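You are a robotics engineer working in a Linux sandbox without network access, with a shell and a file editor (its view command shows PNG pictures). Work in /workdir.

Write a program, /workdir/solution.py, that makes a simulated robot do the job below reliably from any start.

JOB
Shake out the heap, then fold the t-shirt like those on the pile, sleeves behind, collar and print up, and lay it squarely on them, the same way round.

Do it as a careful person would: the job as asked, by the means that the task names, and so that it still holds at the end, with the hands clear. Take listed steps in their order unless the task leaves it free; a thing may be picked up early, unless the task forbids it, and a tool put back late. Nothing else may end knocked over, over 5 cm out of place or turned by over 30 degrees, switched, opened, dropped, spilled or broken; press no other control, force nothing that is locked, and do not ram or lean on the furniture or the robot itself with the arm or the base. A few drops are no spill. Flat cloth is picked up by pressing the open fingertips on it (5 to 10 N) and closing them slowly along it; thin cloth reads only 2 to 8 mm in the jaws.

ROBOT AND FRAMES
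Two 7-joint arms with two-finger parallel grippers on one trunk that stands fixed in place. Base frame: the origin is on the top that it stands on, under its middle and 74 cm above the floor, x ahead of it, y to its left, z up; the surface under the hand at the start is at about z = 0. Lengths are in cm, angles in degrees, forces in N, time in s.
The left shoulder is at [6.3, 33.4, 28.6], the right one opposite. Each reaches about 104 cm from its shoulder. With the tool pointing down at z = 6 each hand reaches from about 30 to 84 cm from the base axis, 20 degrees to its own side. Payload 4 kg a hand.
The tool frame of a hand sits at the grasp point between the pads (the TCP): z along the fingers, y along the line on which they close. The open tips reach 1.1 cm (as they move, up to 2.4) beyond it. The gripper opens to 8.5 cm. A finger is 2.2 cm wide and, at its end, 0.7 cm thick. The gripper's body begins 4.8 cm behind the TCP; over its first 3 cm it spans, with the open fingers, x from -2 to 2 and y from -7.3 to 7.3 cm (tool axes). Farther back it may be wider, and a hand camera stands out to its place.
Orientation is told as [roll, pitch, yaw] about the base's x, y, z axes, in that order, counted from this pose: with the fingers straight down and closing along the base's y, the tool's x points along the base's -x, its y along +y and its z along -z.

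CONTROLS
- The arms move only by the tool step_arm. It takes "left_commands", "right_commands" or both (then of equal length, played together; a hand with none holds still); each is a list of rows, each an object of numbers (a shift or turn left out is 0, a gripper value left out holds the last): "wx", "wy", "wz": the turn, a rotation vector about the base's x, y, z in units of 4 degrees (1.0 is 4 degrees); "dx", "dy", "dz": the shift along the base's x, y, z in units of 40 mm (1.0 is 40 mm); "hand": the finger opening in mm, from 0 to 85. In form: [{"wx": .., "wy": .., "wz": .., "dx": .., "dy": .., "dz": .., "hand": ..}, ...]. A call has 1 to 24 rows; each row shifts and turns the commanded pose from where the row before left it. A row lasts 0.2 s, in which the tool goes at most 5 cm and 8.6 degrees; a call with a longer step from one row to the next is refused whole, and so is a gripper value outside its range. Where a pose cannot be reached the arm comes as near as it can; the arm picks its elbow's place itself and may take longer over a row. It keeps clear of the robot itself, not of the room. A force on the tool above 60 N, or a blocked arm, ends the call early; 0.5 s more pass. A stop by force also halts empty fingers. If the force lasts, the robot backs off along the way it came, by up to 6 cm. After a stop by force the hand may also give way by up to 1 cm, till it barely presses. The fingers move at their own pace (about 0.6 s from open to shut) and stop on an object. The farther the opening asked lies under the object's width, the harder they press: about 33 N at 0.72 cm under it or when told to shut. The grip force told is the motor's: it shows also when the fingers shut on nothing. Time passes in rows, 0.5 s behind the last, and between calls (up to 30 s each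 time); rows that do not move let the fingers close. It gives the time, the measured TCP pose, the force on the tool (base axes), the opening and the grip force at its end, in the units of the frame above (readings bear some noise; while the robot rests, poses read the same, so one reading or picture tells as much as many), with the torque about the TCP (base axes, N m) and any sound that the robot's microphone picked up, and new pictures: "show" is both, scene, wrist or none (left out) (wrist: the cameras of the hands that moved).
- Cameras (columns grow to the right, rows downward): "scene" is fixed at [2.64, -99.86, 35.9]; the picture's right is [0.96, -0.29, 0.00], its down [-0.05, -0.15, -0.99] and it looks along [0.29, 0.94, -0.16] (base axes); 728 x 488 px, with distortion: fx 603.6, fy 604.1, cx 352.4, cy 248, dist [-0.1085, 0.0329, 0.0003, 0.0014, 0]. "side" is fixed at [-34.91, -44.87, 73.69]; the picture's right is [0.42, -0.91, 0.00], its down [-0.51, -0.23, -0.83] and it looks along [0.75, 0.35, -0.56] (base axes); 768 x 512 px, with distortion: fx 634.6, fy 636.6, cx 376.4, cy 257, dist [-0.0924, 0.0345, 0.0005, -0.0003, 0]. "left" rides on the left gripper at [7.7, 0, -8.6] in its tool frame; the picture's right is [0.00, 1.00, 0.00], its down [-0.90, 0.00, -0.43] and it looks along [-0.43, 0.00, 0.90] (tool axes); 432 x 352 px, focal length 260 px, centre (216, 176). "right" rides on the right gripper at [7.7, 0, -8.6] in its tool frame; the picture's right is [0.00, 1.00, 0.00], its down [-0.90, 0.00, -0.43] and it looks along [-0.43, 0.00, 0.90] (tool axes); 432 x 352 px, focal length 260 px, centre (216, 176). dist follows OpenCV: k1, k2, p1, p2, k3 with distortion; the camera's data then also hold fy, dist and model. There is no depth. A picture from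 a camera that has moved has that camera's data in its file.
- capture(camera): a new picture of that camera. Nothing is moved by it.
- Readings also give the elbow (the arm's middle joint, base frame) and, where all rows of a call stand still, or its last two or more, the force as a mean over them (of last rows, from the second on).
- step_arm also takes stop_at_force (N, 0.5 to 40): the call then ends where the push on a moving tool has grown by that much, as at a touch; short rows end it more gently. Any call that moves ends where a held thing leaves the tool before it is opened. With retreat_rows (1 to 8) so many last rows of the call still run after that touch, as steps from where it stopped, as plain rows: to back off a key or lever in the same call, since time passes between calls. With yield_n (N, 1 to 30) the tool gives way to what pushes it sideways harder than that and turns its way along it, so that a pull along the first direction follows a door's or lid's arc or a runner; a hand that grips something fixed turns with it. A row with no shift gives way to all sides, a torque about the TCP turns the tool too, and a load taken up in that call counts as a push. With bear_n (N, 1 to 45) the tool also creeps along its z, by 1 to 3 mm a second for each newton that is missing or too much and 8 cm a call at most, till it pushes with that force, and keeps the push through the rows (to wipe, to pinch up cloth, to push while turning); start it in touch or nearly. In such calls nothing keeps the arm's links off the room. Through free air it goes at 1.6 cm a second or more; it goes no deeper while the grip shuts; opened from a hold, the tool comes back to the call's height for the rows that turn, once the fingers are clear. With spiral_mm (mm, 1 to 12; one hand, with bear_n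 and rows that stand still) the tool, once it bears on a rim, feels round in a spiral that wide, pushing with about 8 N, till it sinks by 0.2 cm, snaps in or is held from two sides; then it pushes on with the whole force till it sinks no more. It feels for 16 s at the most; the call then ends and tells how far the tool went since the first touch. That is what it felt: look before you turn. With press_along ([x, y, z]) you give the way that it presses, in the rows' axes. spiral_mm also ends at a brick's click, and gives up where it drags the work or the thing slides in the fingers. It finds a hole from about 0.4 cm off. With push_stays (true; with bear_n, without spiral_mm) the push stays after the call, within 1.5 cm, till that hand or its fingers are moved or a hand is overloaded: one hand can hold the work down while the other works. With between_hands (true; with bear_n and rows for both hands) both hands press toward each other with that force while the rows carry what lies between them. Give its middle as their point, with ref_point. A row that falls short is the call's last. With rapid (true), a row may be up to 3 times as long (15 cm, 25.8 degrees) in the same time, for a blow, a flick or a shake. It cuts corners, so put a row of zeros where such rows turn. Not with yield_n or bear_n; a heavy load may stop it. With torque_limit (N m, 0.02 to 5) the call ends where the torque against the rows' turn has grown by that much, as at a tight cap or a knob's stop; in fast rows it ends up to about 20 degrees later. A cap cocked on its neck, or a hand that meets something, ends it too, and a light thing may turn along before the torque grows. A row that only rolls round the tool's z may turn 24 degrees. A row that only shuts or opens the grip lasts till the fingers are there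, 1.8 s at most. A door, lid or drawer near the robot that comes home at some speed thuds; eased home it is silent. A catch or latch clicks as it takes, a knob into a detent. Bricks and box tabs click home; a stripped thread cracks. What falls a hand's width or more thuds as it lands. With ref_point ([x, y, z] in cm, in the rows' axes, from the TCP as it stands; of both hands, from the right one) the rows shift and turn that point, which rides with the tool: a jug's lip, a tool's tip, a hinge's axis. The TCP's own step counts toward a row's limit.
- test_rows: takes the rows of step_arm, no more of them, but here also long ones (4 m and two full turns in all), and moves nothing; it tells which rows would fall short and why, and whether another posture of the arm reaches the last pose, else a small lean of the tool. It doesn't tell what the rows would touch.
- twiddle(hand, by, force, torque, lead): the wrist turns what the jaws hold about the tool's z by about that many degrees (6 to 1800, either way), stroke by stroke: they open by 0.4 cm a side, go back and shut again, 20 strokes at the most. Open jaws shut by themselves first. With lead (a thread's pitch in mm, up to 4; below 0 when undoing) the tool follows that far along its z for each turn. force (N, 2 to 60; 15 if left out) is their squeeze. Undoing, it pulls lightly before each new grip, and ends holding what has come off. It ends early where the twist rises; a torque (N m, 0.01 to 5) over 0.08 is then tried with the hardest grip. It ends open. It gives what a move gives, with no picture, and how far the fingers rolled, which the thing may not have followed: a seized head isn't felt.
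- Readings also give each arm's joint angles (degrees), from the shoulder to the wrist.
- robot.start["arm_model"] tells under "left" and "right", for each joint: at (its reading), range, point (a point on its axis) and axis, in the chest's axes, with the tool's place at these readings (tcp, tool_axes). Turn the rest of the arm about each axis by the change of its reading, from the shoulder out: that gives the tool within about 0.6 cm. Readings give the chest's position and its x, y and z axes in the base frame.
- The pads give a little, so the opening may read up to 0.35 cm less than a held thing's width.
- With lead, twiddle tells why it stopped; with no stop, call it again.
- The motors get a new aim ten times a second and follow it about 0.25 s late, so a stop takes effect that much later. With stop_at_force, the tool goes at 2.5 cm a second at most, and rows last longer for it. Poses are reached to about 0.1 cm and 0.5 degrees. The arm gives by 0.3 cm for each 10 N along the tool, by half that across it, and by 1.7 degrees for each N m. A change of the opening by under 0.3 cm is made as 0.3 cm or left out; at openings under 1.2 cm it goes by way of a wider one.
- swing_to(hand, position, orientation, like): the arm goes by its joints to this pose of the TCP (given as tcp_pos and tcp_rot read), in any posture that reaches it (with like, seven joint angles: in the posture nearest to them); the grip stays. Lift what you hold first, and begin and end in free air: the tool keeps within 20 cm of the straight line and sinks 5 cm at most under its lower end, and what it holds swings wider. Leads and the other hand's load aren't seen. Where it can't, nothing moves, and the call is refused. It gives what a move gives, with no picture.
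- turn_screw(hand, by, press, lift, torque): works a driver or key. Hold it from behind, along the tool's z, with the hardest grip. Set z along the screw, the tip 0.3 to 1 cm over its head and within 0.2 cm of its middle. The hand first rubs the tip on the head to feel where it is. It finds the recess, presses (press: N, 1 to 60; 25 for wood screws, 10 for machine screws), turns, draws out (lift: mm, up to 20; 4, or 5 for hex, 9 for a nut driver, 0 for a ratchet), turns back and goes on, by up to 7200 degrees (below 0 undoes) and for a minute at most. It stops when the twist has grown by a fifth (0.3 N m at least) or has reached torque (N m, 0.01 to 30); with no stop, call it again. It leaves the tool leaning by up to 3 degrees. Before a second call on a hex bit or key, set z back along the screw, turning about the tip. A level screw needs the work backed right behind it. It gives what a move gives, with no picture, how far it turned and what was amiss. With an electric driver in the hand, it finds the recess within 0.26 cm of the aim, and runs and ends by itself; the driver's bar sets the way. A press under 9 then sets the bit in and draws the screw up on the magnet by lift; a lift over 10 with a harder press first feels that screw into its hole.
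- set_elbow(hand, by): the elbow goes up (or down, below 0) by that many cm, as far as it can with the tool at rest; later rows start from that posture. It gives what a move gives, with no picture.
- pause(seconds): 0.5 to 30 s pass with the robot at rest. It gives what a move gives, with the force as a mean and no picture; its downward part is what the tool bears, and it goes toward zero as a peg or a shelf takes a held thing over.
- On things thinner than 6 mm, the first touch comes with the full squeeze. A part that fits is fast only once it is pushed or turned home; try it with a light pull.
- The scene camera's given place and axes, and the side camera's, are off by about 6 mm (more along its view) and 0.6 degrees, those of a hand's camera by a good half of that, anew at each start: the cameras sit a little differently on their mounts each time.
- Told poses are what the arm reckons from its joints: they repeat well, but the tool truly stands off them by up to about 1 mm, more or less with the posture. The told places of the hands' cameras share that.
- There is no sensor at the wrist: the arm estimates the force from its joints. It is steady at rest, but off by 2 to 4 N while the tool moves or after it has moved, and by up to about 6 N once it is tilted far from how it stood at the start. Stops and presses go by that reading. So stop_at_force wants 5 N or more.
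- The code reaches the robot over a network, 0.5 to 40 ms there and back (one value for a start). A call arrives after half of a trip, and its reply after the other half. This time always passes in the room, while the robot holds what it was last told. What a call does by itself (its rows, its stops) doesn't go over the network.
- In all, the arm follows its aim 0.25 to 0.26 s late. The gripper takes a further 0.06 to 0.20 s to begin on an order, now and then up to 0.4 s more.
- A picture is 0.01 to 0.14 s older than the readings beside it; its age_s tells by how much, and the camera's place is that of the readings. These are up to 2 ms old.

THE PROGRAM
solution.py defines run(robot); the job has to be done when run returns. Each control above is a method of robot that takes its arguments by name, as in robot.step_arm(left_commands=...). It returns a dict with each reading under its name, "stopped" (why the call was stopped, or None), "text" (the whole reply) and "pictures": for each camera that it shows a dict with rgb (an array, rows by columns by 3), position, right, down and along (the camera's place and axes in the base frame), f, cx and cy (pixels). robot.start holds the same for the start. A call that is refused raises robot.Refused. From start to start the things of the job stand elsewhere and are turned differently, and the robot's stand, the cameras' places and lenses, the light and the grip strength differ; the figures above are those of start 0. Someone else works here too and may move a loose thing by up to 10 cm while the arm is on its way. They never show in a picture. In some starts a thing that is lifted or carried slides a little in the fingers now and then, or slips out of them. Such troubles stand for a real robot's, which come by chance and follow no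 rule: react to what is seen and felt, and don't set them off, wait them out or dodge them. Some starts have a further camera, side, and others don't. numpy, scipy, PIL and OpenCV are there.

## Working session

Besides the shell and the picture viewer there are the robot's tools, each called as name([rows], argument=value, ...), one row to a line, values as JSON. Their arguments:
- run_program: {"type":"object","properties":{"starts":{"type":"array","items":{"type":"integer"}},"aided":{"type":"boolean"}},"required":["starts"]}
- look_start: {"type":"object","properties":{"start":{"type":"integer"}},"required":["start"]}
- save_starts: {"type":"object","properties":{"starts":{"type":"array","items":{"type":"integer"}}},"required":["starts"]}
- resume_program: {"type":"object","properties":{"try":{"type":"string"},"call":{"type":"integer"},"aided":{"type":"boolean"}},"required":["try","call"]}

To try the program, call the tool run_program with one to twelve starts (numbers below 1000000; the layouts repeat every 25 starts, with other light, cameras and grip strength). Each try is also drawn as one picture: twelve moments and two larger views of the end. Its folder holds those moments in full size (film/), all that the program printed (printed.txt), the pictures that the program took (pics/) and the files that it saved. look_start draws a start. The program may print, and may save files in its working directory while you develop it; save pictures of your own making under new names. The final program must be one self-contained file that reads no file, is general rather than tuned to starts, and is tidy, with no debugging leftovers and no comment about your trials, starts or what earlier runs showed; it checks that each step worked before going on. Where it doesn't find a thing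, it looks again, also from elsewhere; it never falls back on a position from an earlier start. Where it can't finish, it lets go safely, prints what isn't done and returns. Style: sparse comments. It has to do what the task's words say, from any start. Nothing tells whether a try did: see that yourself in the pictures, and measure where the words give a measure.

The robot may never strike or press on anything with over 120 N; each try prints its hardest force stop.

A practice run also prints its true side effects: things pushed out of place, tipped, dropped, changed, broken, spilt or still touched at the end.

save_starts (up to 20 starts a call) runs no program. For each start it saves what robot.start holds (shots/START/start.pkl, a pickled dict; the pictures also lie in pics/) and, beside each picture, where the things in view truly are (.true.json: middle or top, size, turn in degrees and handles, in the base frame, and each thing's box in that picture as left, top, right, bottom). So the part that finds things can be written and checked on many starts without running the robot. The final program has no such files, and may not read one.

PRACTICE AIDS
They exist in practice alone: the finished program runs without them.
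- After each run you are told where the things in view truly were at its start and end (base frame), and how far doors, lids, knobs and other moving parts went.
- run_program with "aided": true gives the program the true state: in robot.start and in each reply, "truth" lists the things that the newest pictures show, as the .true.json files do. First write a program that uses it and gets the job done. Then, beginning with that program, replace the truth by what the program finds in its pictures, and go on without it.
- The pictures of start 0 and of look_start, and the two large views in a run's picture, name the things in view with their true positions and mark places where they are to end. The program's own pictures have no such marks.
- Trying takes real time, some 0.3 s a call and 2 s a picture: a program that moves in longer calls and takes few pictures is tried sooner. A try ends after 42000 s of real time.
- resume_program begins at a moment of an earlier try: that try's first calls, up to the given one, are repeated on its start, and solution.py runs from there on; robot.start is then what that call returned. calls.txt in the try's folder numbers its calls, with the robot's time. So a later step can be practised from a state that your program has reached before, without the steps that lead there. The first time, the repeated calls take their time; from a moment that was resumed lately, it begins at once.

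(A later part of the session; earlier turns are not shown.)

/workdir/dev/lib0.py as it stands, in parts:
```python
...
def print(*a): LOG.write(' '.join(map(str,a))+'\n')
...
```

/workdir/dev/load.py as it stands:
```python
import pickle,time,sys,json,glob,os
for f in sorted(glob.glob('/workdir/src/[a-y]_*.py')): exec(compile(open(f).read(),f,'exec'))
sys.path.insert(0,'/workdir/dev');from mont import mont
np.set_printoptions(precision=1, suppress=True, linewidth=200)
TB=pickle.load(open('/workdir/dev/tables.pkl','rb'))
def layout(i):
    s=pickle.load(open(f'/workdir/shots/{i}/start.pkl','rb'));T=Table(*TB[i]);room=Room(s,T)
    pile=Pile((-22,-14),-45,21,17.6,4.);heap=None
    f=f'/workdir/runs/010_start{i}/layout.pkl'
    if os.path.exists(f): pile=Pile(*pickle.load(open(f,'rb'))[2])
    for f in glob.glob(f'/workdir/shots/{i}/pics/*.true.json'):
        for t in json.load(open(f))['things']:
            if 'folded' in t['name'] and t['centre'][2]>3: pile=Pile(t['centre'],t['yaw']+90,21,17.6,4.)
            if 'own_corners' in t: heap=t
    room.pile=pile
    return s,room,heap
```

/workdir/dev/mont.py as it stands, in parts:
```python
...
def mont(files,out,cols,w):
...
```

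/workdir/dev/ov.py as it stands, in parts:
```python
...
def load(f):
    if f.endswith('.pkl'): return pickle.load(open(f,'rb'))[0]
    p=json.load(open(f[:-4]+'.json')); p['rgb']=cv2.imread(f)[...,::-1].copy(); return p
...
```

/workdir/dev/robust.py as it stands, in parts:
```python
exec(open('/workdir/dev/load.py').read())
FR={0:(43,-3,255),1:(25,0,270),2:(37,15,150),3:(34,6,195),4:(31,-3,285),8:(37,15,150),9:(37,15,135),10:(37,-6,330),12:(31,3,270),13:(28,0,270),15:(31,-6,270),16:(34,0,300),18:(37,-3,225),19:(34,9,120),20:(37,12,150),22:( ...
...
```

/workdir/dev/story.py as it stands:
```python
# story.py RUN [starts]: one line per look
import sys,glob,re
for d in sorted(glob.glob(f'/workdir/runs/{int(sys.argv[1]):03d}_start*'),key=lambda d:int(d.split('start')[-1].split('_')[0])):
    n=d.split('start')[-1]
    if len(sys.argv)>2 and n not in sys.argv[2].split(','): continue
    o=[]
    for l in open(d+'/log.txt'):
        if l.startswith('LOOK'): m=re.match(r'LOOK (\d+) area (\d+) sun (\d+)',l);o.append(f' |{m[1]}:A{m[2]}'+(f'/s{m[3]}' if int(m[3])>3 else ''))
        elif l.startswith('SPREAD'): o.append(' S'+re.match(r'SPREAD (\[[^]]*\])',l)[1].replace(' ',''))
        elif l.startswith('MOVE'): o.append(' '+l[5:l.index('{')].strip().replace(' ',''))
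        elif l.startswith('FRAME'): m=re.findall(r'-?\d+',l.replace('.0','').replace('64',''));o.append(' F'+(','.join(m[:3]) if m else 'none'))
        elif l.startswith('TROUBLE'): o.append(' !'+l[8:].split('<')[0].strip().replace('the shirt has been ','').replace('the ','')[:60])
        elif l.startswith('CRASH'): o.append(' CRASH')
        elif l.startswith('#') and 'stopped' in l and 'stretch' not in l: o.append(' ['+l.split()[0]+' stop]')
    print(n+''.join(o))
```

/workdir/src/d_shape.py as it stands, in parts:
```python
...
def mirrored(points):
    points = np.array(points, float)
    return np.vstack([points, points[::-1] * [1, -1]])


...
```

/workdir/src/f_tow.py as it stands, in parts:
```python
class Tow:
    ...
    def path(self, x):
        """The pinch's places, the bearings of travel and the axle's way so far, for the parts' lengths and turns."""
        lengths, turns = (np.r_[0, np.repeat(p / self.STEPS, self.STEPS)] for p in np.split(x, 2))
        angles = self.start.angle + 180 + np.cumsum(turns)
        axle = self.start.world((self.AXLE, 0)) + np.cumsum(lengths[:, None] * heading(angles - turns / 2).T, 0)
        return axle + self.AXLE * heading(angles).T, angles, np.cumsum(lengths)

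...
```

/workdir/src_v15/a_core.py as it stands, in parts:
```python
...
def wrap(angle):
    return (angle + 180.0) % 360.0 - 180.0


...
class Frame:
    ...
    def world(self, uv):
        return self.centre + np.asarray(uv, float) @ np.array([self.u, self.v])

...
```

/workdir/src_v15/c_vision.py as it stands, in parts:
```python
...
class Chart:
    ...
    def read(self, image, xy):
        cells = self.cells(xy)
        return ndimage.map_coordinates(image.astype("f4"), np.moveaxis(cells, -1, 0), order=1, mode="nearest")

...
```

run_program(starts=[225,231,226,229,235,238,227,228,233,234,237,244], aided=true)

```text
start 225: the program ran to its end; ended at 261 s after 136 calls; force stops 0; side effects: none; picture: runs/028_start225/film.png
truly, at the start (base frame, cm): rumpled teal t-shirt middle [24.1, -11.3, 3.2], its own corners (two of the hem, then the upper outer ends) [[16.2, -11.8, 0.1], [23.4, -10.9, 0.1], [29.1, -21.1, 0.1], [18.5, -3.6, 0.1]], the middle of its top edge [32.5, -13.5, 0.5], 21% lying open; folded teal t-shirt middle [15.7, -56.9, 3.6], turned -79.0 degrees
truly, at the end (base frame, cm): rumpled teal t-shirt middle [16.2, -58.4, 5.9], its own corners (two of the hem, then the upper outer ends) [[26.1, -55.4, 5.6], [25.9, -60.3, 5.6], [16.1, -66.1, 5.9], [16.6, -53.1, 5.6]], the middle of its top edge [26.7, -57.8, 5.7], 26% lying open; folded teal t-shirt middle [15.7, -56.9, 3.6], turned -79.0 degrees; folded teal t-shirt middle [15.7, -56.0, 1.5], turned -82.0 degrees; shirt board middle [15.4, -56.6, 0.3], turned -80.0 degrees

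start 231: the program ran to its end; ended at 373 s after 222 calls; force stops 0; side effects: none; picture: runs/028_start231/film.png
truly, at the start (base frame, cm): rumpled teal t-shirt middle [17.0, -13.3, 3.2], its own corners (two of the hem, then the upper outer ends) [[9.1, -13.4, 0.1], [16.4, -12.9, 0.1], [21.6, -23.4, 0.1], [11.8, -5.4, 0.1]], the middle of its top edge [25.3, -15.9, 0.5], 21% lying open; folded teal t-shirt middle [16.0, -56.3, 3.6], turned -103.0 degrees; shirt board middle [15.8, -56.0, 0.3], turned -105.0 degrees
truly, at the end (base frame, cm): rumpled teal t-shirt middle [15.4, -58.7, 6.0], its own corners (two of the hem, then the upper outer ends) [[24.8, -60.7, 5.7], [21.8, -65.6, 4.8], [15.6, -66.4, 6.2], [17.4, -53.2, 6.5]], the middle of its top edge [24.6, -63.4, 4.7], 24% lying open; folded teal t-shirt middle [13.4, -54.8, 3.6], turned -111.0 degrees; folded teal t-shirt middle [15.8, -56.2, 1.5], turned -106.0 degrees; shirt board middle [15.8, -56.0, 0.3], turned -105.0 degrees

start 226: the program crashed; ended at 178 s after 100 calls; force stops 0; side effects: none; picture: runs/028_start226/film.png
truly, at the start (base frame, cm): rumpled teal t-shirt middle [1.0, -16.6, 3.2], its own corners (two of the hem, then the upper outer ends) [[-3.3, -23.3, 0.1], [0.3, -17.0, 0.1], [11.9, -18.4, 0.1], [-8.5, -16.5, 0.1]], the middle of its top edge [7.8, -11.1, 0.5], 20% lying open; folded teal t-shirt middle [28.1, -40.4, 3.6], turned -51.0 degrees; folded teal t-shirt middle [28.1, -40.7, 1.5], turned -53.0 degrees; shirt board middle [27.7, -40.3, 0.3], turned -52.0 degrees; box of coloured card middle [58.4, -94.4, 2.9], turned -135.0 degrees
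truly, at the end (base frame, cm): rumpled teal t-shirt middle [21.5, -0.8, 1.6], its own corners (two of the hem, then the upper outer ends) [[20.8, -13.2, 0.2], [22.9, -4.8, 0.2], [32.4, -1.2, 0.1], [3.0, -6.7, 0.3]], the middle of its top edge [22.6, 5.9, 0.1], 31% lying open; yellow ink tank middle [2.6, -4.7, -21.2], turned -45.0 degrees; folded teal t-shirt middle [28.1, -40.4, 3.6], turned -51.0 degrees; folded teal t-shirt middle [28.1, -40.7, 1.5], turned -53.0 degrees; shirt board middle [27.7, -40.3, 0.3], turned -52.0 degrees; ink tank tray middle [3.4, 10.2, -25.3], turned -45.0 degrees
Traceback (most recent call last):
  File "solution.py", line 1548, in run
    if job.step():
       ~~~~~~~~^^
  File "solution.py", line 1617, in _logged_step
    try: return _step(job)
                ~~~~~^^^^^
  File "solution.py", line 1382, in step
    self.unfold(shape, face_up)
    ~~~~~~~~~~~^^^^^^^^^^^^^^^^
  File "solution.py", line 1409, in unfold
    self.draw(shape)
    ~~~~~~~~~^^^^^^^
  File "solution.py", line 1479, in draw
    self.hands.release(ways, 70 if top else 35)
    ~~~~~~~~~~~~~~~~~~^^^^^^^^^^^^^^^^^^^^^^^^^
  File "solution.py", line 1155, in release
    self.rig.follow({h: [lifted(self.rig.now(h), z) + np.r_[away, 0, 0, 0, 0] for z in (3, HOVER)] for h in hands})
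    ~~~~~~~~~~~~~~~^^^^^^^^^^^^^^^^^^^^^^^^^^^^^^^^^^^^^^^^^^^^^^^^^^^^^^^^^^^^^^^^^^^^^^^^^^^^^^^^^^^^^^^^^^^^^^^^
  File "solution.py", line 311, in follow
    raise Trouble(f"the {hand} hand fell short")
<run_path>.Trouble: the left hand fell short

During handling of the above exception, another exception occurred:

Traceback (most recent call last):
  File "solution.py", line 1624, in run
    try: _run(robot)
         ~~~~^^^^^^^
  File "solution.py", line 1552, in run
    job.hands.let_go()
    ~~~~~~~~~~~~~~~~^^
  File "solution.py", line 1173, in let_go
    rig.follow({h: lifted(rig.now(h), 14 - rig.now(h)[2]) for h in low})
    ~~~~~~~~~~^^^^^^^^^^^^^^^^^^^^^^^^^^^^^^^^^^^^^^^^^^^^^^^^^^^^^^^^^^
  File "solution.py", line 311, in follow
    raise Trouble(f"the {hand} hand fell short")
<run_path>.Trouble: the left hand fell short

start 229: the program ran to its end; ended at 366 s after 209 calls; force stops 0; side effects: none; picture: runs/028_start229/film.png
truly, at the start (base frame, cm): rumpled teal t-shirt middle [12.9, -11.1, 3.2], its own corners (two of the hem, then the upper outer ends) [[9.7, -18.3, 0.1], [12.3, -11.5, 0.1], [23.9, -11.0, 0.1], [3.5, -12.5, 0.1]], the middle of its top edge [18.7, -4.6, 0.5], 20% lying open; folded teal t-shirt middle [39.0, -41.7, 3.6], turned -63.0 degrees; folded teal t-shirt middle [38.5, -41.5, 1.5], turned -66.0 degrees; shirt board middle [38.6, -41.6, 0.3], turned -64.0 degrees
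truly, at the end (base frame, cm): rumpled teal t-shirt middle [65.2, -19.8, 1.4], its own corners (two of the hem, then the upper outer ends) [[61.9, -12.5, 0.9], [68.8, -13.7, 1.1], [67.8, -18.9, 0.7], [59.0, -19.3, 1.8]], the middle of its top edge [65.6, -7.4, 0.2], 29% lying open; folded teal t-shirt middle [39.0, -41.7, 3.6], turned -63.0 degrees; folded teal t-shirt middle [38.5, -41.5, 1.5], turned -66.0 degrees; shirt board middle [38.6, -41.6, 0.3], turned -64.0 degrees
Not done: the shirt is not folded and on the pile (no way to the pile).

start 235: the program ran to its end; ended at 248 s after 141 calls; force stops 0; side effects: none; picture: runs/028_start235/film.png
truly, at the start (base frame, cm): rumpled teal t-shirt middle [2.1, -14.9, 3.2], its own corners (two of the hem, then the upper outer ends) [[-4.2, -19.7, 0.1], [1.4, -15.0, 0.1], [11.8, -20.3, 0.1], [-6.7, -11.6, 0.1]], the middle of its top edge [10.4, -12.1, 0.5], 21% lying open; folded teal t-shirt middle [26.5, -41.4, 3.6], turned -37.0 degrees; folded teal t-shirt middle [26.0, -40.9, 1.5], turned -40.0 degrees; shirt board middle [26.1, -41.5, 0.3], turned -39.0 degrees; box of coloured card middle [58.4, -94.4, 2.9], turned -135.0 degrees
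truly, at the end (base frame, cm): rumpled teal t-shirt middle [29.9, -43.8, 5.8], its own corners (two of the hem, then the upper outer ends) [[37.3, -37.0, 5.6], [39.5, -41.6, 3.6], [32.2, -51.1, 3.4], [26.5, -38.0, 6.3]], the middle of its top edge [38.9, -38.7, 5.3], 23% lying open; folded teal t-shirt middle [23.8, -42.9, 3.6], turned -48.0 degrees; folded teal t-shirt middle [26.0, -40.9, 1.5], turned -40.0 degrees; shirt board middle [26.1, -41.5, 0.3], turned -39.0 degrees

start 238: the program ran to its end; ended at 271 s after 148 calls; force stops 0; side effects: none; picture: runs/028_start238/film.png
truly, at the start (base frame, cm): rumpled teal t-shirt middle [13.9, -9.2, 3.2], its own corners (two of the hem, then the upper outer ends) [[9.2, -15.6, 0.1], [13.2, -9.5, 0.1], [24.7, -11.7, 0.1], [4.5, -8.6, 0.1]], the middle of its top edge [21.0, -4.2, 0.5], 21% lying open; folded teal t-shirt middle [37.0, -39.0, 3.6], turned -43.0 degrees; folded teal t-shirt middle [36.6, -38.8, 1.5], turned -46.0 degrees; shirt board middle [36.6, -39.0, 0.3], turned -45.0 degrees
truly, at the end (base frame, cm): rumpled teal t-shirt middle [39.9, -40.5, 5.9], its own corners (two of the hem, then the upper outer ends) [[44.3, -34.6, 5.4], [45.9, -38.2, 5.7], [46.4, -43.0, 5.7], [36.9, -35.1, 6.8]], the middle of its top edge [48.4, -35.4, 2.8], 25% lying open; folded teal t-shirt middle [34.7, -40.4, 3.6], turned -50.0 degrees; folded teal t-shirt middle [36.6, -38.8, 1.5], turned -46.0 degrees; shirt board middle [36.6, -39.0, 0.3], turned -45.0 degrees

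start 227: the program ran to its end; ended at 257 s after 146 calls; force stops 0; side effects: none; picture: runs/028_start227/film.png
truly, at the start (base frame, cm): rumpled teal t-shirt middle [13.8, 12.1, 3.2], its own corners (two of the hem, then the upper outer ends) [[9.0, 18.5, 0.1], [13.7, 12.9, 0.1], [8.3, 2.6, 0.1], [17.2, 21.0, 0.1]], the middle of its top edge [16.6, 3.9, 0.5], 21% lying open
truly, at the end (base frame, cm): rumpled teal t-shirt middle [-26.9, -18.1, 5.0], its own corners (two of the hem, then the upper outer ends) [[-20.7, -24.1, 3.7], [-25.8, -25.4, 1.4], [-28.9, -21.3, 4.9], [-20.8, -18.2, 5.8]], the middle of its top edge [-23.6, -26.1, 0.4], 23% lying open; folded teal t-shirt middle [-26.9, -7.1, 3.6], turned -142.0 degrees; folded teal t-shirt middle [-23.4, -11.9, 1.5], turned -113.0 degrees; shirt board middle [-23.4, -11.8, 0.3], turned -112.0 degrees

start 228: the program ran to its end; ended at 433 s after 213 calls; force stops 0; side effects: none; picture: runs/028_start228/film.png
truly, at the start (base frame, cm): rumpled teal t-shirt middle [16.1, 8.4, 3.2], its own corners (two of the hem, then the upper outer ends) [[10.7, 14.2, 0.1], [16.0, 9.1, 0.1], [11.6, -1.7, 0.1], [18.6, 17.5, 0.1]], the middle of its top edge [19.7, 0.4, 0.5], 20% lying open
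truly, at the end (base frame, cm): rumpled teal t-shirt middle [25.5, 5.0, 0.5], its own corners (two of the hem, then the upper outer ends) [[41.0, 25.9, 0.2], [49.2, -4.7, 0.2], [23.5, -21.5, 1.3], [9.7, 25.5, 2.0]], the middle of its top edge [24.2, 4.8, 0.6], 77% lying open; folded teal t-shirt middle [-22.0, -16.6, 3.6], turned -158.0 degrees; folded teal t-shirt middle [-21.5, -15.8, 1.5], turned -161.0 degrees; shirt board middle [-21.9, -16.2, 0.3], turned -160.0 degrees
Not done: the shirt is not folded and on the pile (None).

start 233: the program ran to its end; ended at 371 s after 194 calls; force stops 0; side effects: none; picture: runs/028_start233/film.png
truly, at the start (base frame, cm): rumpled teal t-shirt middle [17.0, 12.9, 3.2], its own corners (two of the hem, then the upper outer ends) [[11.0, 18.1, 0.1], [16.7, 13.6, 0.1], [13.7, 2.4, 0.1], [18.4, 22.3, 0.1]], the middle of its top edge [21.4, 5.4, 0.5], 20% lying open
truly, at the end (base frame, cm): rumpled teal t-shirt middle [33.3, 6.6, 0.8], its own corners (two of the hem, then the upper outer ends) [[54.0, 14.9, 2.4], [54.7, 10.5, 1.4], [24.5, -5.4, 1.8], [19.6, 11.7, 1.7]], the middle of its top edge [14.4, 1.0, 0.2], 53% lying open; folded teal t-shirt middle [-22.1, -17.4, 3.6], turned -153.0 degrees; folded teal t-shirt middle [-21.9, -16.9, 1.5], turned -156.0 degrees; shirt board middle [-22.0, -17.0, 0.3], turned -155.0 degrees
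Not done: the shirt is not folded and on the pile (None).

start 234: the program ran to its end; ended at 424 s after 206 calls; force stops 0; side effects: none; picture: runs/028_start234/film.png
truly, at the start (base frame, cm): rumpled teal t-shirt middle [17.0, 12.8, 3.2], its own corners (two of the hem, then the upper outer ends) [[10.4, 17.2, 0.1], [16.7, 13.5, 0.1], [15.0, 1.9, 0.1], [17.2, 22.3, 0.1]], the middle of its top edge [22.3, 5.9, 0.5], 21% lying open
truly, at the end (base frame, cm): rumpled teal t-shirt middle [37.2, 9.1, 0.6], its own corners (two of the hem, then the upper outer ends) [[15.0, 23.0, 1.7], [31.8, 27.8, 0.9], [50.5, 1.2, 1.9], [23.5, -7.9, 0.5]], the middle of its top edge [48.7, -7.3, 0.2], 75% lying open; folded teal t-shirt middle [-19.4, -10.9, 3.6], turned -135.0 degrees; folded teal t-shirt middle [-19.3, -10.6, 1.5], turned -137.0 degrees; shirt board middle [-19.4, -10.5, 0.3], turned -136.0 degrees
Not done: the shirt is not folded and on the pile (None).

start 237: the program ran to its end; ended at 363 s after 196 calls; force stops 0; side effects: none; picture: runs/028_start237/film.png
truly, at the start (base frame, cm): rumpled teal t-shirt middle [12.7, 14.4, 3.2], its own corners (two of the hem, then the upper outer ends) [[5.3, 17.2, 0.1], [12.3, 15.0, 0.1], [13.3, 3.3, 0.1], [10.8, 23.6, 0.1]], the middle of its top edge [19.5, 8.9, 0.5], 20% lying open
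truly, at the end (base frame, cm): rumpled teal t-shirt middle [32.2, 7.9, 0.7], its own corners (two of the hem, then the upper outer ends) [[50.4, 25.6, 0.2], [54.3, 7.4, 1.8], [23.7, -4.9, 1.8], [21.1, 20.6, 1.1]], the middle of its top edge [13.6, 0.7, 0.2], 71% lying open; folded teal t-shirt middle [-17.6, -14.1, 3.6], turned -148.0 degrees; folded teal t-shirt middle [-17.7, -14.0, 1.5], turned -150.0 degrees; shirt board middle [-17.5, -13.8, 0.3], turned -149.0 degrees
Not done: the shirt is not folded and on the pile (None).

start 244: the program ran to its end; ended at 270 s after 150 calls; force stops 0; side effects: none; picture: runs/028_start244/film.png
truly, at the start (base frame, cm): rumpled teal t-shirt middle [14.0, 6.4, 3.2], its own corners (two of the hem, then the upper outer ends) [[8.0, 11.6, 0.1], [13.8, 7.1, 0.1], [10.6, -4.1, 0.1], [15.5, 15.7, 0.1]], the middle of its top edge [18.4, -1.1, 0.5], 21% lying open
truly, at the end (base frame, cm): rumpled teal t-shirt middle [-29.1, -18.8, 4.7], its own corners (two of the hem, then the upper outer ends) [[-29.7, -28.8, 2.8], [-32.1, -24.8, 1.6], [-33.6, -22.4, 1.0], [-20.1, -19.0, 4.8]], the middle of its top edge [-31.4, -28.5, 2.2], 23% lying open; folded teal t-shirt middle [-20.5, -17.2, 3.6], turned -166.0 degrees; folded teal t-shirt middle [-20.6, -17.9, 1.5], turned -156.0 degrees; shirt board middle [-20.7, -18.0, 0.3], turned -155.0 degrees
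```

```bash
cd /workdir && python3 dev/story.py 28; grep -h -E "^(PILE|HALVED|END)" runs/028_start{225,231,235,238,227,244,229}/log.txt | cut -c1-160
```

```text
225 |0:A296 F40,-3,255 tips |1:A981/s14 F40,-3,255 hem |2:A1419 S[] side1 |3:A1121 S[1] side-1 |4:A751 S[-1,1] half |5:A373/s38 stack
226 |0:A295 Fnone draw |1:A342 Fnone Fnone Fnone Fnone draw |2:A356/s12 Fnone Fnone Fnone Fnone Fnone Fnone Fnone draw |3:A359/s12 Fnone Fnone Fnone Fnone Fnone Fnone Fnone Fnone Fnone Fnone draw |4:A371/s13 Fnone Fnone Fnone Fnone Fnone Fnone Fnone Fnone Fnone draw |5:A401/s18 Fnone Fnone Fnone Fnone Fnone Fnone Fnone Fnone Fnone Fnone Fnone Fnone Fnone draw |6:A405/s20 Fnone Fnone Fnone Fnone Fnone Fnone Fnone Fnone Fnone draw !left hand fell short CRASH
227 |0:A312 draw |1:A306 F37,15,150 tips |2:A928/s4 F37,15,150 hem |3:A1398 S[] side1 |4:A1082 S[1] side-1 |5:A780 S[-1,1] half |6:A387/s40 stack
228 |0:A299 draw |1:A312 F34,6,195 tips |2:A529 F34,6,195 tips |3:A516 F34,6,195 tips |4:A438 F34,6,195 tips |5:A718 F37,9,315 hem |6:A663/s4 F34,6,195 hem |7:A1301/s40 F34,6,195 tips |8:A953/s42 draw |9:A1006/s60 F34,6,195 tips
229 |0:A296 F34,0,285 tips |1:A991/s14 F34,0,285 hem |2:A1461 S[] side1 |3:A1136 S[1] side-1 |4:A777 S[-1,1] half !left hand holds nothing !no place to look from |5:A736 S[-1,1] half |6:A388/s38 stack [#159 stop] !stopped in row 4 (right hand): held thing left tool; command |7:A446/s42 !no way to pile |8:A425/s40 !no way to pile
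231 |0:A305 F37,-9,240 tips |1:A994/s10 F40,-3,255 hem |2:A1435 S[] side1 |3:A1149 S[1] side-1 |4:A779 S[-1,1] half |5:A351/s37 stack !right hand holds nothing |6:A354/s35 stack !right hand holds nothing |7:A354/s36 stack !right hand holds nothing |8:A356/s36 stack
233 |0:A310 draw |1:A314 F34,6,195 tips |2:A564 F34,6,195 tips |3:A645 F34,6,195 tips |4:A470 F34,6,195 tips |5:A636 F34,6,195 tips |6:A558 F34,6,195 tips |7:A1031/s30 F34,6,195 hem |8:A1460 S[] side1 |9:A1114 S[1] side-1
234 |0:A300 draw |1:A317 F34,6,195 tips |2:A558 F34,6,195 tips |3:A547 F34,6,195 tips |4:A423 F34,6,195 tips |5:A731 F40,15,120 hem |6:A745/s7 F40,15,120 tips |7:A1061/s22 F37,15,135 hem |8:A1410/s38 S[] F37,9,300 hem |9:A1326 S[] side1
235 |0:A303 F37,-6,330 tips |1:A973/s12 F37,-6,330 hem |2:A1448 S[] side1 |3:A1110 S[1] side-1 |4:A811 S[-1,1] half |5:A359/s37 stack
237 |0:A305 draw |1:A339 F34,6,195 tips |2:A533 F34,6,195 tips |3:A532 F34,6,195 tips |4:A419 F34,6,195 tips |5:A532 F34,6,195 tips |6:A478 F34,6,195 tips |7:A700 F34,6,195 tips |8:A983/s13 F34,6,195 hem |9:A1401 S[] side1
238 |0:A304 F31,0,285 tips |1:A1021/s4 F31,0,285 hem |2:A1449 S[] side1 |3:A1118 S[1] side-1 |4:A759 S[-1,1] half !right hand holds nothing |5:A712 S[-1,1] half |6:A376/s37 stack
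244 |0:A308 draw |1:A308 F34,6,195 tips |2:A931/s22 F34,6,195 hem |3:A1392 S[] side1 |4:A1118 S[1] side-1 |5:A774 S[-1,1] half |6:A402/s38 stack
PILE [ 15.9 -56.8] [12.2 22.3 18.5  5.3]
HALVED True (array([42.1,  7.3]), 78) [21.3 18.1 96.5] [-3.5 -0. ]
PILE [ 15.8 -56.7] [11.8 22.1 18.4  5.4]
END 31 {'name': 'rumpled teal t-shirt', 'centre': [16.2, -58.4, 5.9], 'corners': [[7.4, -66.8, 7.7], [26.6, -66.8, 4.0], [26.6, -49.8, 5.7], [6.1, -50.4, 5.9]],
END 32 {'name': 'rumpled teal t-shirt', 'centre': [16.2, -58.4, 5.9], 'corners': [[7.4, -66.8, 7.7], [26.6, -66.8, 4.0], [26.6, -49.8, 5.7], [6.1, -50.4, 5.9]],
END 33 {'name': 'rumpled teal t-shirt', 'centre': [16.2, -58.4, 5.9], 'corners': [[7.4, -66.8, 7.7], [26.6, -66.8, 4.0], [26.6, -49.8, 5.7], [6.1, -50.4, 5.9]],
PILE [ 16.5 -56.6] [-13.8  22.2  18.5   4.6]
HALVED True (array([44.6,  7.1]), 73) [21.8 18.7 86.1] [-2.6  1.4]
PILE [ 16.5 -56.6] [-13.7  22.3  18.5   4.5]
HALVED True (array([44.4,  7.7]), 79) [20.4 18.1 95.8] [-2.7  1.3]
PILE [ 16.5 -56.6] [-14.4  22.2  18.5   4.6]
HALVED True (array([44.4,  7.8]), 78) [20.6 18.1 94.9] [-2.7  1.3]
PILE [ 16.5 -56.6] [-13.7  22.2  18.4   4.6]
HALVED True (array([44.5,  7.7]), 77) [20.8 18.2 94.2] [-2.7  1.4]
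PILE [ 16.5 -56.6] [-13.5  22.2  18.5   4.6]
END 55 {'name': 'rumpled teal t-shirt', 'centre': [15.4, -58.7, 6.0], 'corners': [[21.0, -69.7, 7.8], [27.4, -55.8, 6.5], [12.0, -47.7, 5.0], [3.2, -62.2, 5.4]]
END 56 {'name': 'rumpled teal t-shirt', 'centre': [15.4, -58.7, 6.0], 'corners': [[21.0, -69.7, 7.8], [27.4, -55.8, 6.5], [12.0, -47.7, 5.0], [3.2, -62.2, 5.4]]
END 57 {'name': 'rumpled teal t-shirt', 'centre': [15.4, -58.7, 6.0], 'corners': [[21.0, -69.7, 7.8], [27.4, -55.8, 6.5], [12.0, -47.7, 5.0], [3.2, -62.2, 5.4]]
PILE [ 25.9 -41.4] [52.9 22.3 18.5  5.5]
HALVED True (array([27.4, -0.9]), 153) [20.6 18.3 94.9] [-3.4  0.8]
PILE [ 26.8 -41.9] [51.3 22.2 18.4  5.6]
END 32 {'name': 'rumpled teal t-shirt', 'centre': [29.9, -43.8, 5.8], 'corners': [[42.2, -45.4, 5.0], [34.3, -31.6, 4.9], [19.7, -40.1, 6.6], [25.9, -56.0, 5.1]
END 33 {'name': 'rumpled teal t-shirt', 'centre': [29.9, -43.8, 5.8], 'corners': [[42.2, -45.4, 5.0], [34.3, -31.6, 4.9], [19.7, -40.1, 6.6], [25.9, -56.0, 5.1]
END 34 {'name': 'rumpled teal t-shirt', 'centre': [29.9, -43.8, 5.8], 'corners': [[42.2, -45.4, 5.0], [34.3, -31.6, 4.9], [19.7, -40.1, 6.6], [25.9, -56.0, 5.1]
PILE [ 36.6 -39.4] [47.4 22.1 18.4  4.9]
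HALVED True (array([28.9, 13.8]), 105) [22.5 17.8 93.9] [-2.4 -0.6]
PILE [ 37.4 -38.6] [46.2 22.3 18.4  4.7]
END 34 {'name': 'rumpled teal t-shirt', 'centre': [39.9, -40.5, 5.9], 'corners': [[53.6, -41.0, 5.3], [45.9, -28.9, 4.2], [28.1, -38.5, 6.4], [35.6, -51.8, 6.1]
END 35 {'name': 'rumpled teal t-shirt', 'centre': [39.9, -40.5, 5.9], 'corners': [[53.6, -41.0, 5.3], [45.9, -28.9, 4.2], [28.1, -38.5, 6.4], [35.6, -51.8, 6.1]
END 36 {'name': 'rumpled teal t-shirt', 'centre': [39.9, -40.5, 5.9], 'corners': [[53.6, -41.0, 5.3], [45.9, -28.9, 4.2], [28.1, -38.5, 6.4], [35.6, -51.8, 6.1]
PILE [-23.2 -11.9] [-20.3  22.2  18.4   5.2]
HALVED True (array([47.1,  8.6]), -19) [21.2 19.  96. ] [-2.8 -0.2]
PILE [-23.1 -11.9] [-21.4  22.2  18.5   5.1]
END 34 {'name': 'rumpled teal t-shirt', 'centre': [-26.9, -18.1, 5.0], 'corners': [[-30.4, -29.9, 2.1], [-14.2, -22.5, 4.0], [-22.2, -8.5, 5.7], [-38.5, -11.8, 
END 35 {'name': 'rumpled teal t-shirt', 'centre': [-26.9, -18.1, 5.0], 'corners': [[-30.4, -29.9, 2.1], [-14.2, -22.5, 4.0], [-22.2, -8.5, 5.7], [-38.5, -11.8, 
END 36 {'name': 'rumpled teal t-shirt', 'centre': [-26.9, -18.1, 5.0], 'corners': [[-30.4, -29.9, 2.1], [-14.2, -22.5, 4.0], [-22.2, -8.5, 5.7], [-38.5, -11.8, 
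PILE [-21.  -18.5] [-62.4  22.7  18.6   4.3]
HALVED True (array([46.1,  9.2]), 18) [21.6 19.9 93.8] [-3.5 -0.2]
PILE [-21.  -18.4] [-63.3  22.4  18.5   4.7]
END 34 {'name': 'rumpled teal t-shirt', 'centre': [-29.1, -18.8, 4.7], 'corners': [[-38.9, -26.6, 2.4], [-25.3, -31.1, 4.4], [-20.0, -14.6, 6.3], [-34.5, -7.4, 
END 35 {'name': 'rumpled teal t-shirt', 'centre': [-29.1, -18.8, 4.7], 'corners': [[-38.9, -26.6, 2.4], [-25.3, -31.1, 4.4], [-20.0, -14.6, 6.3], [-34.5, -7.4, 
END 36 {'name': 'rumpled teal t-shirt', 'centre': [-29.1, -18.8, 4.7], 'corners': [[-38.9, -26.6, 2.4], [-25.3, -31.1, 4.4], [-20.0, -14.6, 6.3], [-34.5, -7.4, 
PILE [ 39.1 -41.5] [27.5 22.4 18.5  5.2]
HALVED True (array([31.6, 10.8]), 109) [21.1 19.5 94. ] [-1.6  0. ]
PILE [ 38.9 -41.5] [26.5 22.2 18.4  5.3]
HALVED True (array([ 65.5, -18.7]), 90) [24.6 19.4 93.3] [-2.6 -0.2]
PILE [ 39.1 -41.5] [26.4 22.2 18.4  5.3]
HALVED True (array([ 65.4, -18.7]), 90) [24.  18.9 93.6] [-2.5 -0.1]
PILE [ 39.  -41.5] [26.5 22.2 18.5  5.2]
END 47 {'name': 'rumpled teal t-shirt', 'centre': [65.2, -19.8, 1.4], 'corners': [[74.7, -29.2, 1.3], [72.6, -7.7, 2.4], [57.4, -8.7, 0.9], [56.4, -29.8, 1.5]],
END 48 {'name': 'rumpled teal t-shirt', 'centre': [65.2, -19.8, 1.4], 'corners': [[74.7, -29.2, 1.3], [72.6, -7.7, 2.4], [57.4, -8.7, 0.9], [56.4, -29.8, 1.5]],
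END 49 {'name': 'rumpled teal t-shirt', 'centre': [65.2, -19.8, 1.4], 'corners': [[74.7, -29.2, 1.3], [72.6, -7.7, 2.4], [57.4, -8.7, 0.9], [56.4, -29.8, 1.5]],
```

```bash
cd /workdir && python3 dev/tile.py 28 20 7 6 225:e0,e1 231:e0,e1 235:e0,e1 238:e0,e1 227:e0,e1 244:e0,e1
```

```text
(no output)
```

View /workdir/dev/a.png

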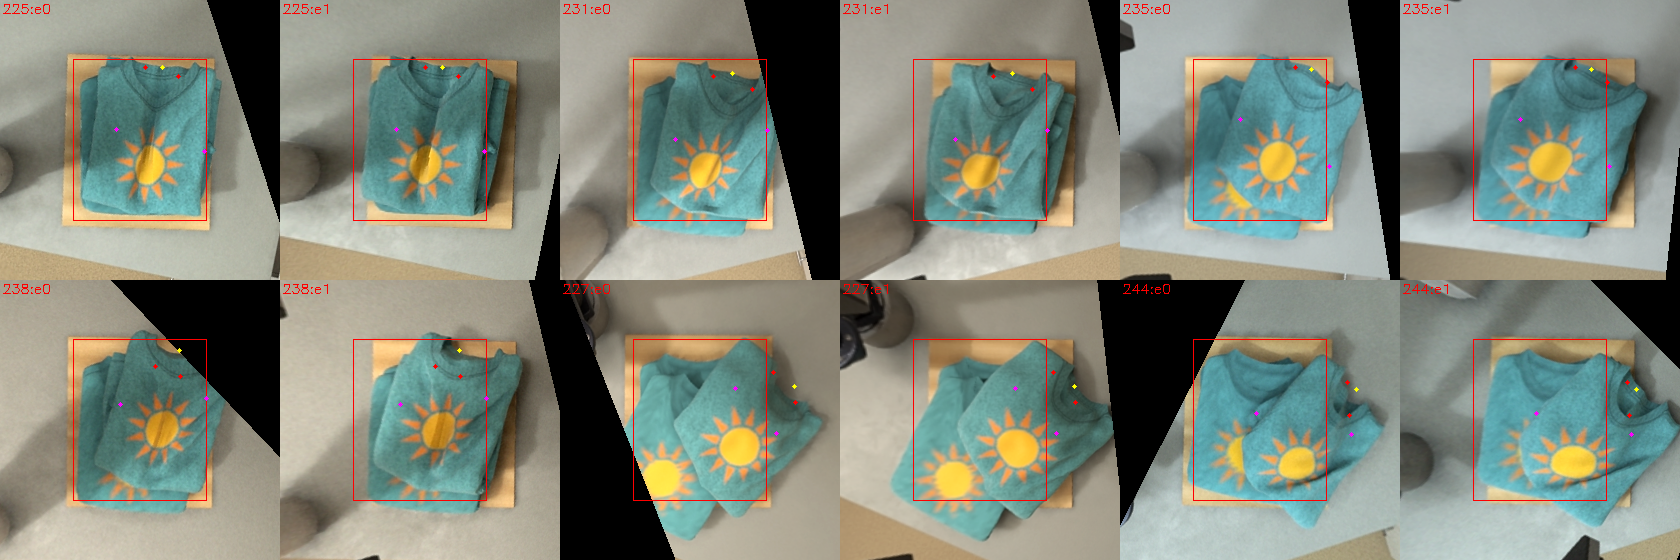

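```bash
cd /workdir && python3 - <<'E'
import glob,cv2,sys
sys.path.insert(0,'dev');from mont import mont
ims=[cv2.imread(f) for s in (225,231,235,238,227,244) for f in sorted(glob.glob(f'runs/028_start{s}/snap_*.png'))[-3:]]
mont(ims,'dev/b.png',6,260)
E
W=200 python3 dev/snaps.py 9 17 18 19 20 21 22; ls runs | grep -E '^0(1[6-9]|2[0-7])'; head -c 1500 dev/r1.py
```

```text
016_start202
017_start202
018_start202
019_start202
020_start202
021_start202
022_start202
023_start202
024_start202
025_start202
026_start202
027_start202
def collar_fold(job, shape, frame, du=1.7, dv=2.0):
    half = job.room.pile.width / 2
    cs = [shape.inset(frame.world((15, s * (half - 2))), s * frame.v, dv) for s in (1, -1)]
    cs = [shape.inset(c, frame.u, du) for c in cs]
    job.history.append('collar')
    tracks = [arc(frame, 180, (u, v), (-u - 0.5, v), 15, 4.5, 20) for u, v in frame.local(cs)]
    job.turn_over(shape, tracks, 3.5)
    job.expect(frame, mirrored([(-22, half + 1), (2, half + 1)])); job.halved = True
def trial(job, ang, u, opening, z, tag, back=0):
    shape = job.find_shirt()
    box, size = box_of(shape.chart.xy[shape.mask], ang); log('BOX', box.centre, box.angle, size)
    fold = Frame(shape.inset(box.world((-9, 0)), -box.u, 0), box.angle)
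    job.history.append(tag)
    t = track(fold, 0, (u, 0, 4), (u + back * .3, 0, (4 + z) / 2), (u + back, 0, z))
    ways = job.planner.plan([t], hands=('right',), turns=(0,))[1]
    job.hands.approach(ways, shape, opening); job.hands.pinch(ways); snap(job, 'right', tag + ' pinch', ('scene',))
    job.hands.carry(ways, slice(1, 2), 3); snap(job, 'right', tag + ' mid', ('scene',))
    job.hands.carry(ways, slice(2, 3), 3); snap(job, 'right', tag + ' top')
    job.hands.carry({h: w[::-1] for h, w in ways.items()}, slice(1, None), 3)
    job.hands.release(ways, 50)
def run(robot):
    job = resumed(robot, '015_start202')
    job.frame = Frame((38.6, 11.4), 133); job.folded = frozenset({1, -1}); job.expect(job.frame, mirrored([(-22, 10), (22, 10)]))
    shape = job.
```

View /workdir/dev/b.png

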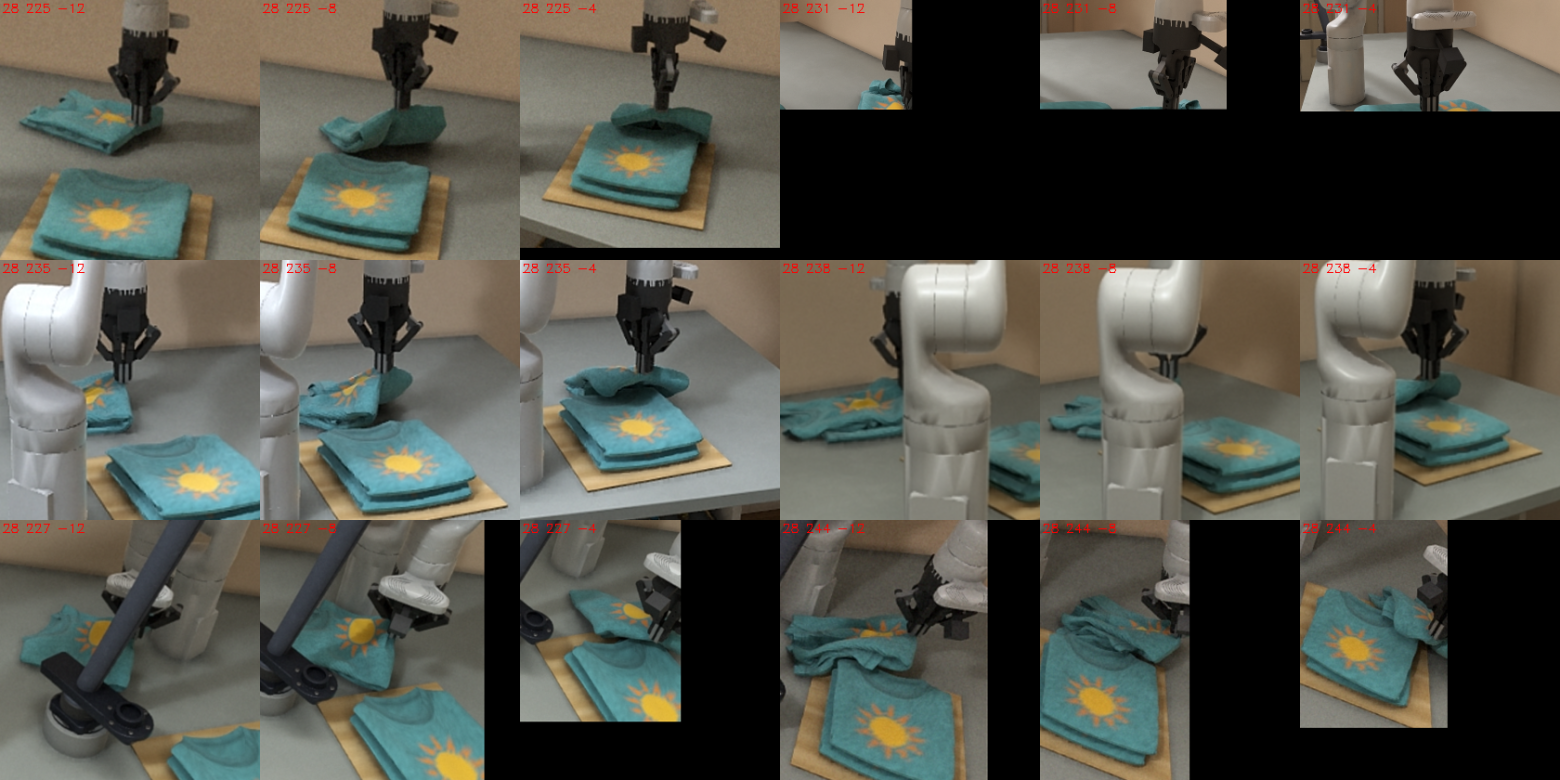

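View /workdir/dev/a.png

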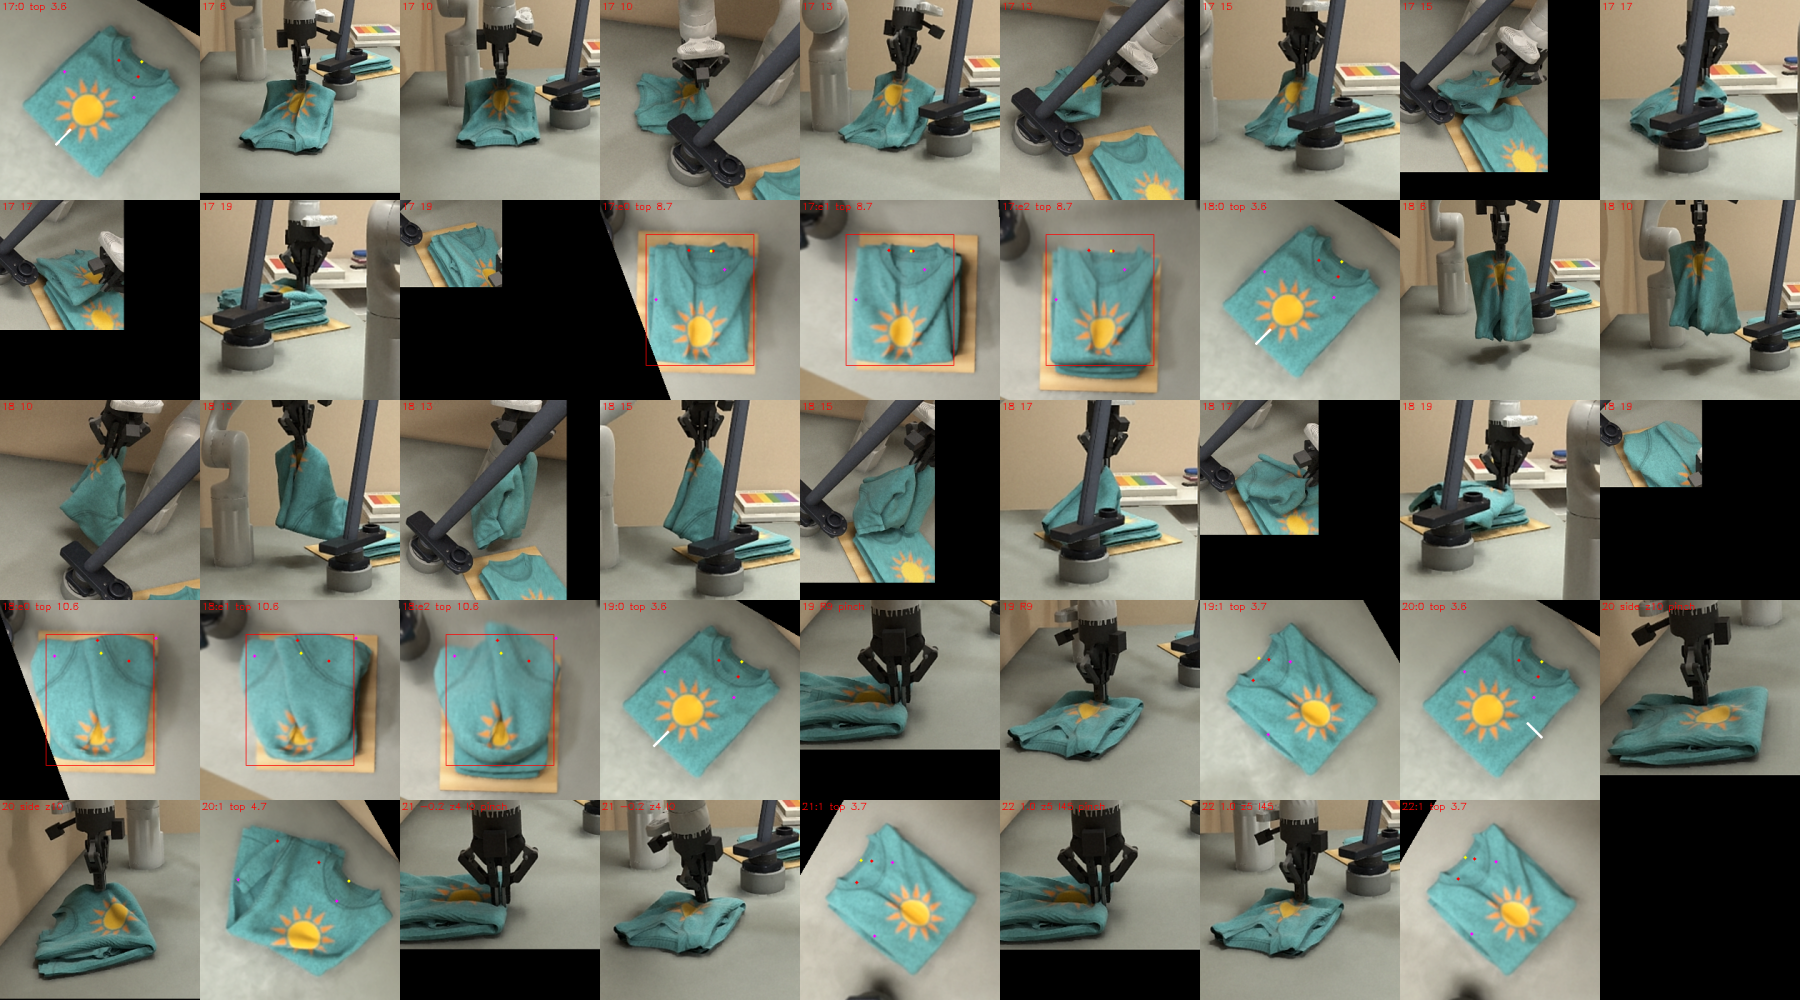

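```bash
cd /workdir && cat > dev/t1.py <<'E'
exec(open('/workdir/dev/load.py').read())
ims=[]
for i in range(25):
    s,room,h=layout(i);p=room.pile;T=room.table
    print(i,'pile',p.centre,round(wrap(p.angle)),'table',T.centre,T.angle,'bases',[a.shoulder for a in room.arms.values()])
    im=np.full((330,330,3),255,'u1');px=lambda P:((np.array([85,75])-np.atleast_2d(P))[:,::-1]*2).astype('i4')
    px=lambda P:np.c_[(70-np.atleast_2d(P)[:,1])*2,(85-np.atleast_2d(P)[:,0])*2].astype('i4')
    cv2.polylines(im,[px(T.world([(0,0),(-80,0),(-80,-120),(0,-120)]))],True,(150,150,150),1);cv2.polylines(im,[px(T.world([(0,0),(0,-120)]))],False,(0,0,0),3)
    cv2.polylines(im,[px(p.world(mirrored([(-14,12),(14,12)])))],True,(0,150,220),1);cv2.fillPoly(im,[px(p.world(mirrored([(-11.4,9.4),(11.4,9.4),(11.4,4),(7,0)])))],(150,150,0))
    for c,r in [((0,0),4.8)]+[(a.shoulder[:2],5) for a in room.arms.values()]: cv2.circle(im,tuple(map(int,px(c)[0])),int(2*r),(0,0,255),-1)
    cv2.putText(im,str(i),(3,15),0,.6,(0,0,0),1);ims.append(im)
mont(ims,'/workdir/dev/a.png',7,250)
E
python3 dev/t1.py
```

```text
0 pile [ 15.7 -56.9] 11 table [74.9 38.3] -0.5 bases [array([ 6. , 33. , 28.6]), array([  6. , -33. ,  28.6])]
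1 pile [ 28.1 -40.4] 39 table [13.3 58.7] 44.0 bases [array([ 6. , 33. , 28.6]), array([  6. , -33. ,  28.6])]
2 pile [-23.7 -11.9] -20 table [80.9 11. ] -45.0 bases [array([ 6. , 33. , 28.6]), array([  6. , -33. ,  28.6])]
3 pile [-22.2 -16.2] -69 table [81.6  1.8] -46.0 bases [array([ 6. , 33. , 28.6]), array([  6. , -33. ,  28.6])]
4 pile [ 39.  -41.7] 27 table [16.5 60.4] 45.0 bases [array([ 6. , 33. , 28.6]), array([  6. , -33. ,  28.6])]
5 pile [ 17.4 -57.1] 13 table [74. 41.] 0.0 bases [array([ 6. , 33. , 28.6]), array([  6. , -33. ,  28.6])]
6 pile [ 16.1 -56.3] -13 table [75.1 36.3] -0.5 bases [array([ 6. , 33. , 28.6]), array([  6. , -33. ,  28.6])]
7 pile [ 36.2 -40.8] 23 table [18. 59.] 45.0 bases [array([ 6. , 33. , 28.6]), array([  6. , -33. ,  28.6])]
8 pile [-22.3 -17.1] -64 table [87.5 11.5] -45.0 bases [array([ 6. , 33. , 28.6]), array([  6. , -33. ,  28.6])]
9 pile [-19.8 -10.6] -46 table [87.9  9.8] -46.0 bases [array([ 6. , 33. , 28.6]), array([  6. , -33. ,  28.6])]
10 pile [ 26.5 -41.4] 53 table [12.7 58. ] 45.0 bases [array([ 6. , 33. , 28.6]), array([  6. , -33. ,  28.6])]
11 pile [ 14.3 -54.8] 17 table [74.7 38.3] -0.5 bases [array([ 6. , 33. , 28.6]), array([  6. , -33. ,  28.6])]
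12 pile [-17.6 -13.9] -58 table [88.1 10.3] -45.5 bases [array([ 6. , 33. , 28.6]), array([  6. , -33. ,  28.6])]
13 pile [ 37. -39.] 47 table [18.8 58.4] 45.0 bases [array([ 6. , 33. , 28.6]), array([  6. , -33. ,  28.6])]
14 pile [ 13.1 -56.4] 14 table [74.6 42. ] 0.0 bases [array([ 6. , 33. , 28.6]), array([  6. , -33. ,  28.6])]
15 pile [ 38.8 -49.6] 48 table [18.7 51.2] 45.0 bases [array([ 6. , 33. , 28.6]), array([  6. , -33. ,  28.6])]
16 pile [ 38.3 -40.2] 50 table [20.3 57.8] 44.5 bases [array([ 6. , 33. , 28.6]), array([  6. , -33. ,  28.6])]
17 pile [ 42.3 -55.2] 21 table [18.6 53.3] 44.5 bases [array([ 6. , 33. , 28.6]), array([  6. , -33. ,  28.6])]
18 pile [-18.2 -14.6] -21 table [88.5  9.8] -45.5 bases [array([ 6. , 33. , 28.6]), array([  6. , -33. ,  28.6])]
19 pile [-20.8 -17.9] -63 table [79.8  3.7] -45.0 bases [array([ 6. , 33. , 28.6]), array([  6. , -33. ,  28.6])]
20 pile [-19.7 -16.2] -66 table [81.5  3.4] -45.0 bases [array([ 6. , 33. , 28.6]), array([  6. , -33. ,  28.6])]
21 pile [-18.1 -15.4] -20 table [88.4 10.6] -45.0 bases [array([ 6. , 33. , 28.6]), array([  6. , -33. ,  28.6])]
22 pile [-22.1 -15.2] -13 table [80.2  4. ] -44.5 bases [array([ 6. , 33. , 28.6]), array([  6. , -33. ,  28.6])]
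23 pile [ 18.1 -55.8] -10 table [75.1 38.3] -0.5 bases [array([ 6. , 33. , 28.6]), array([  6. , -33. ,  28.6])]
24 pile [-22. -14.] -45 table [89.   9.3] -45.5 bases [array([ 6. , 33. , 28.6]), array([  6. , -33. ,  28.6])]
```

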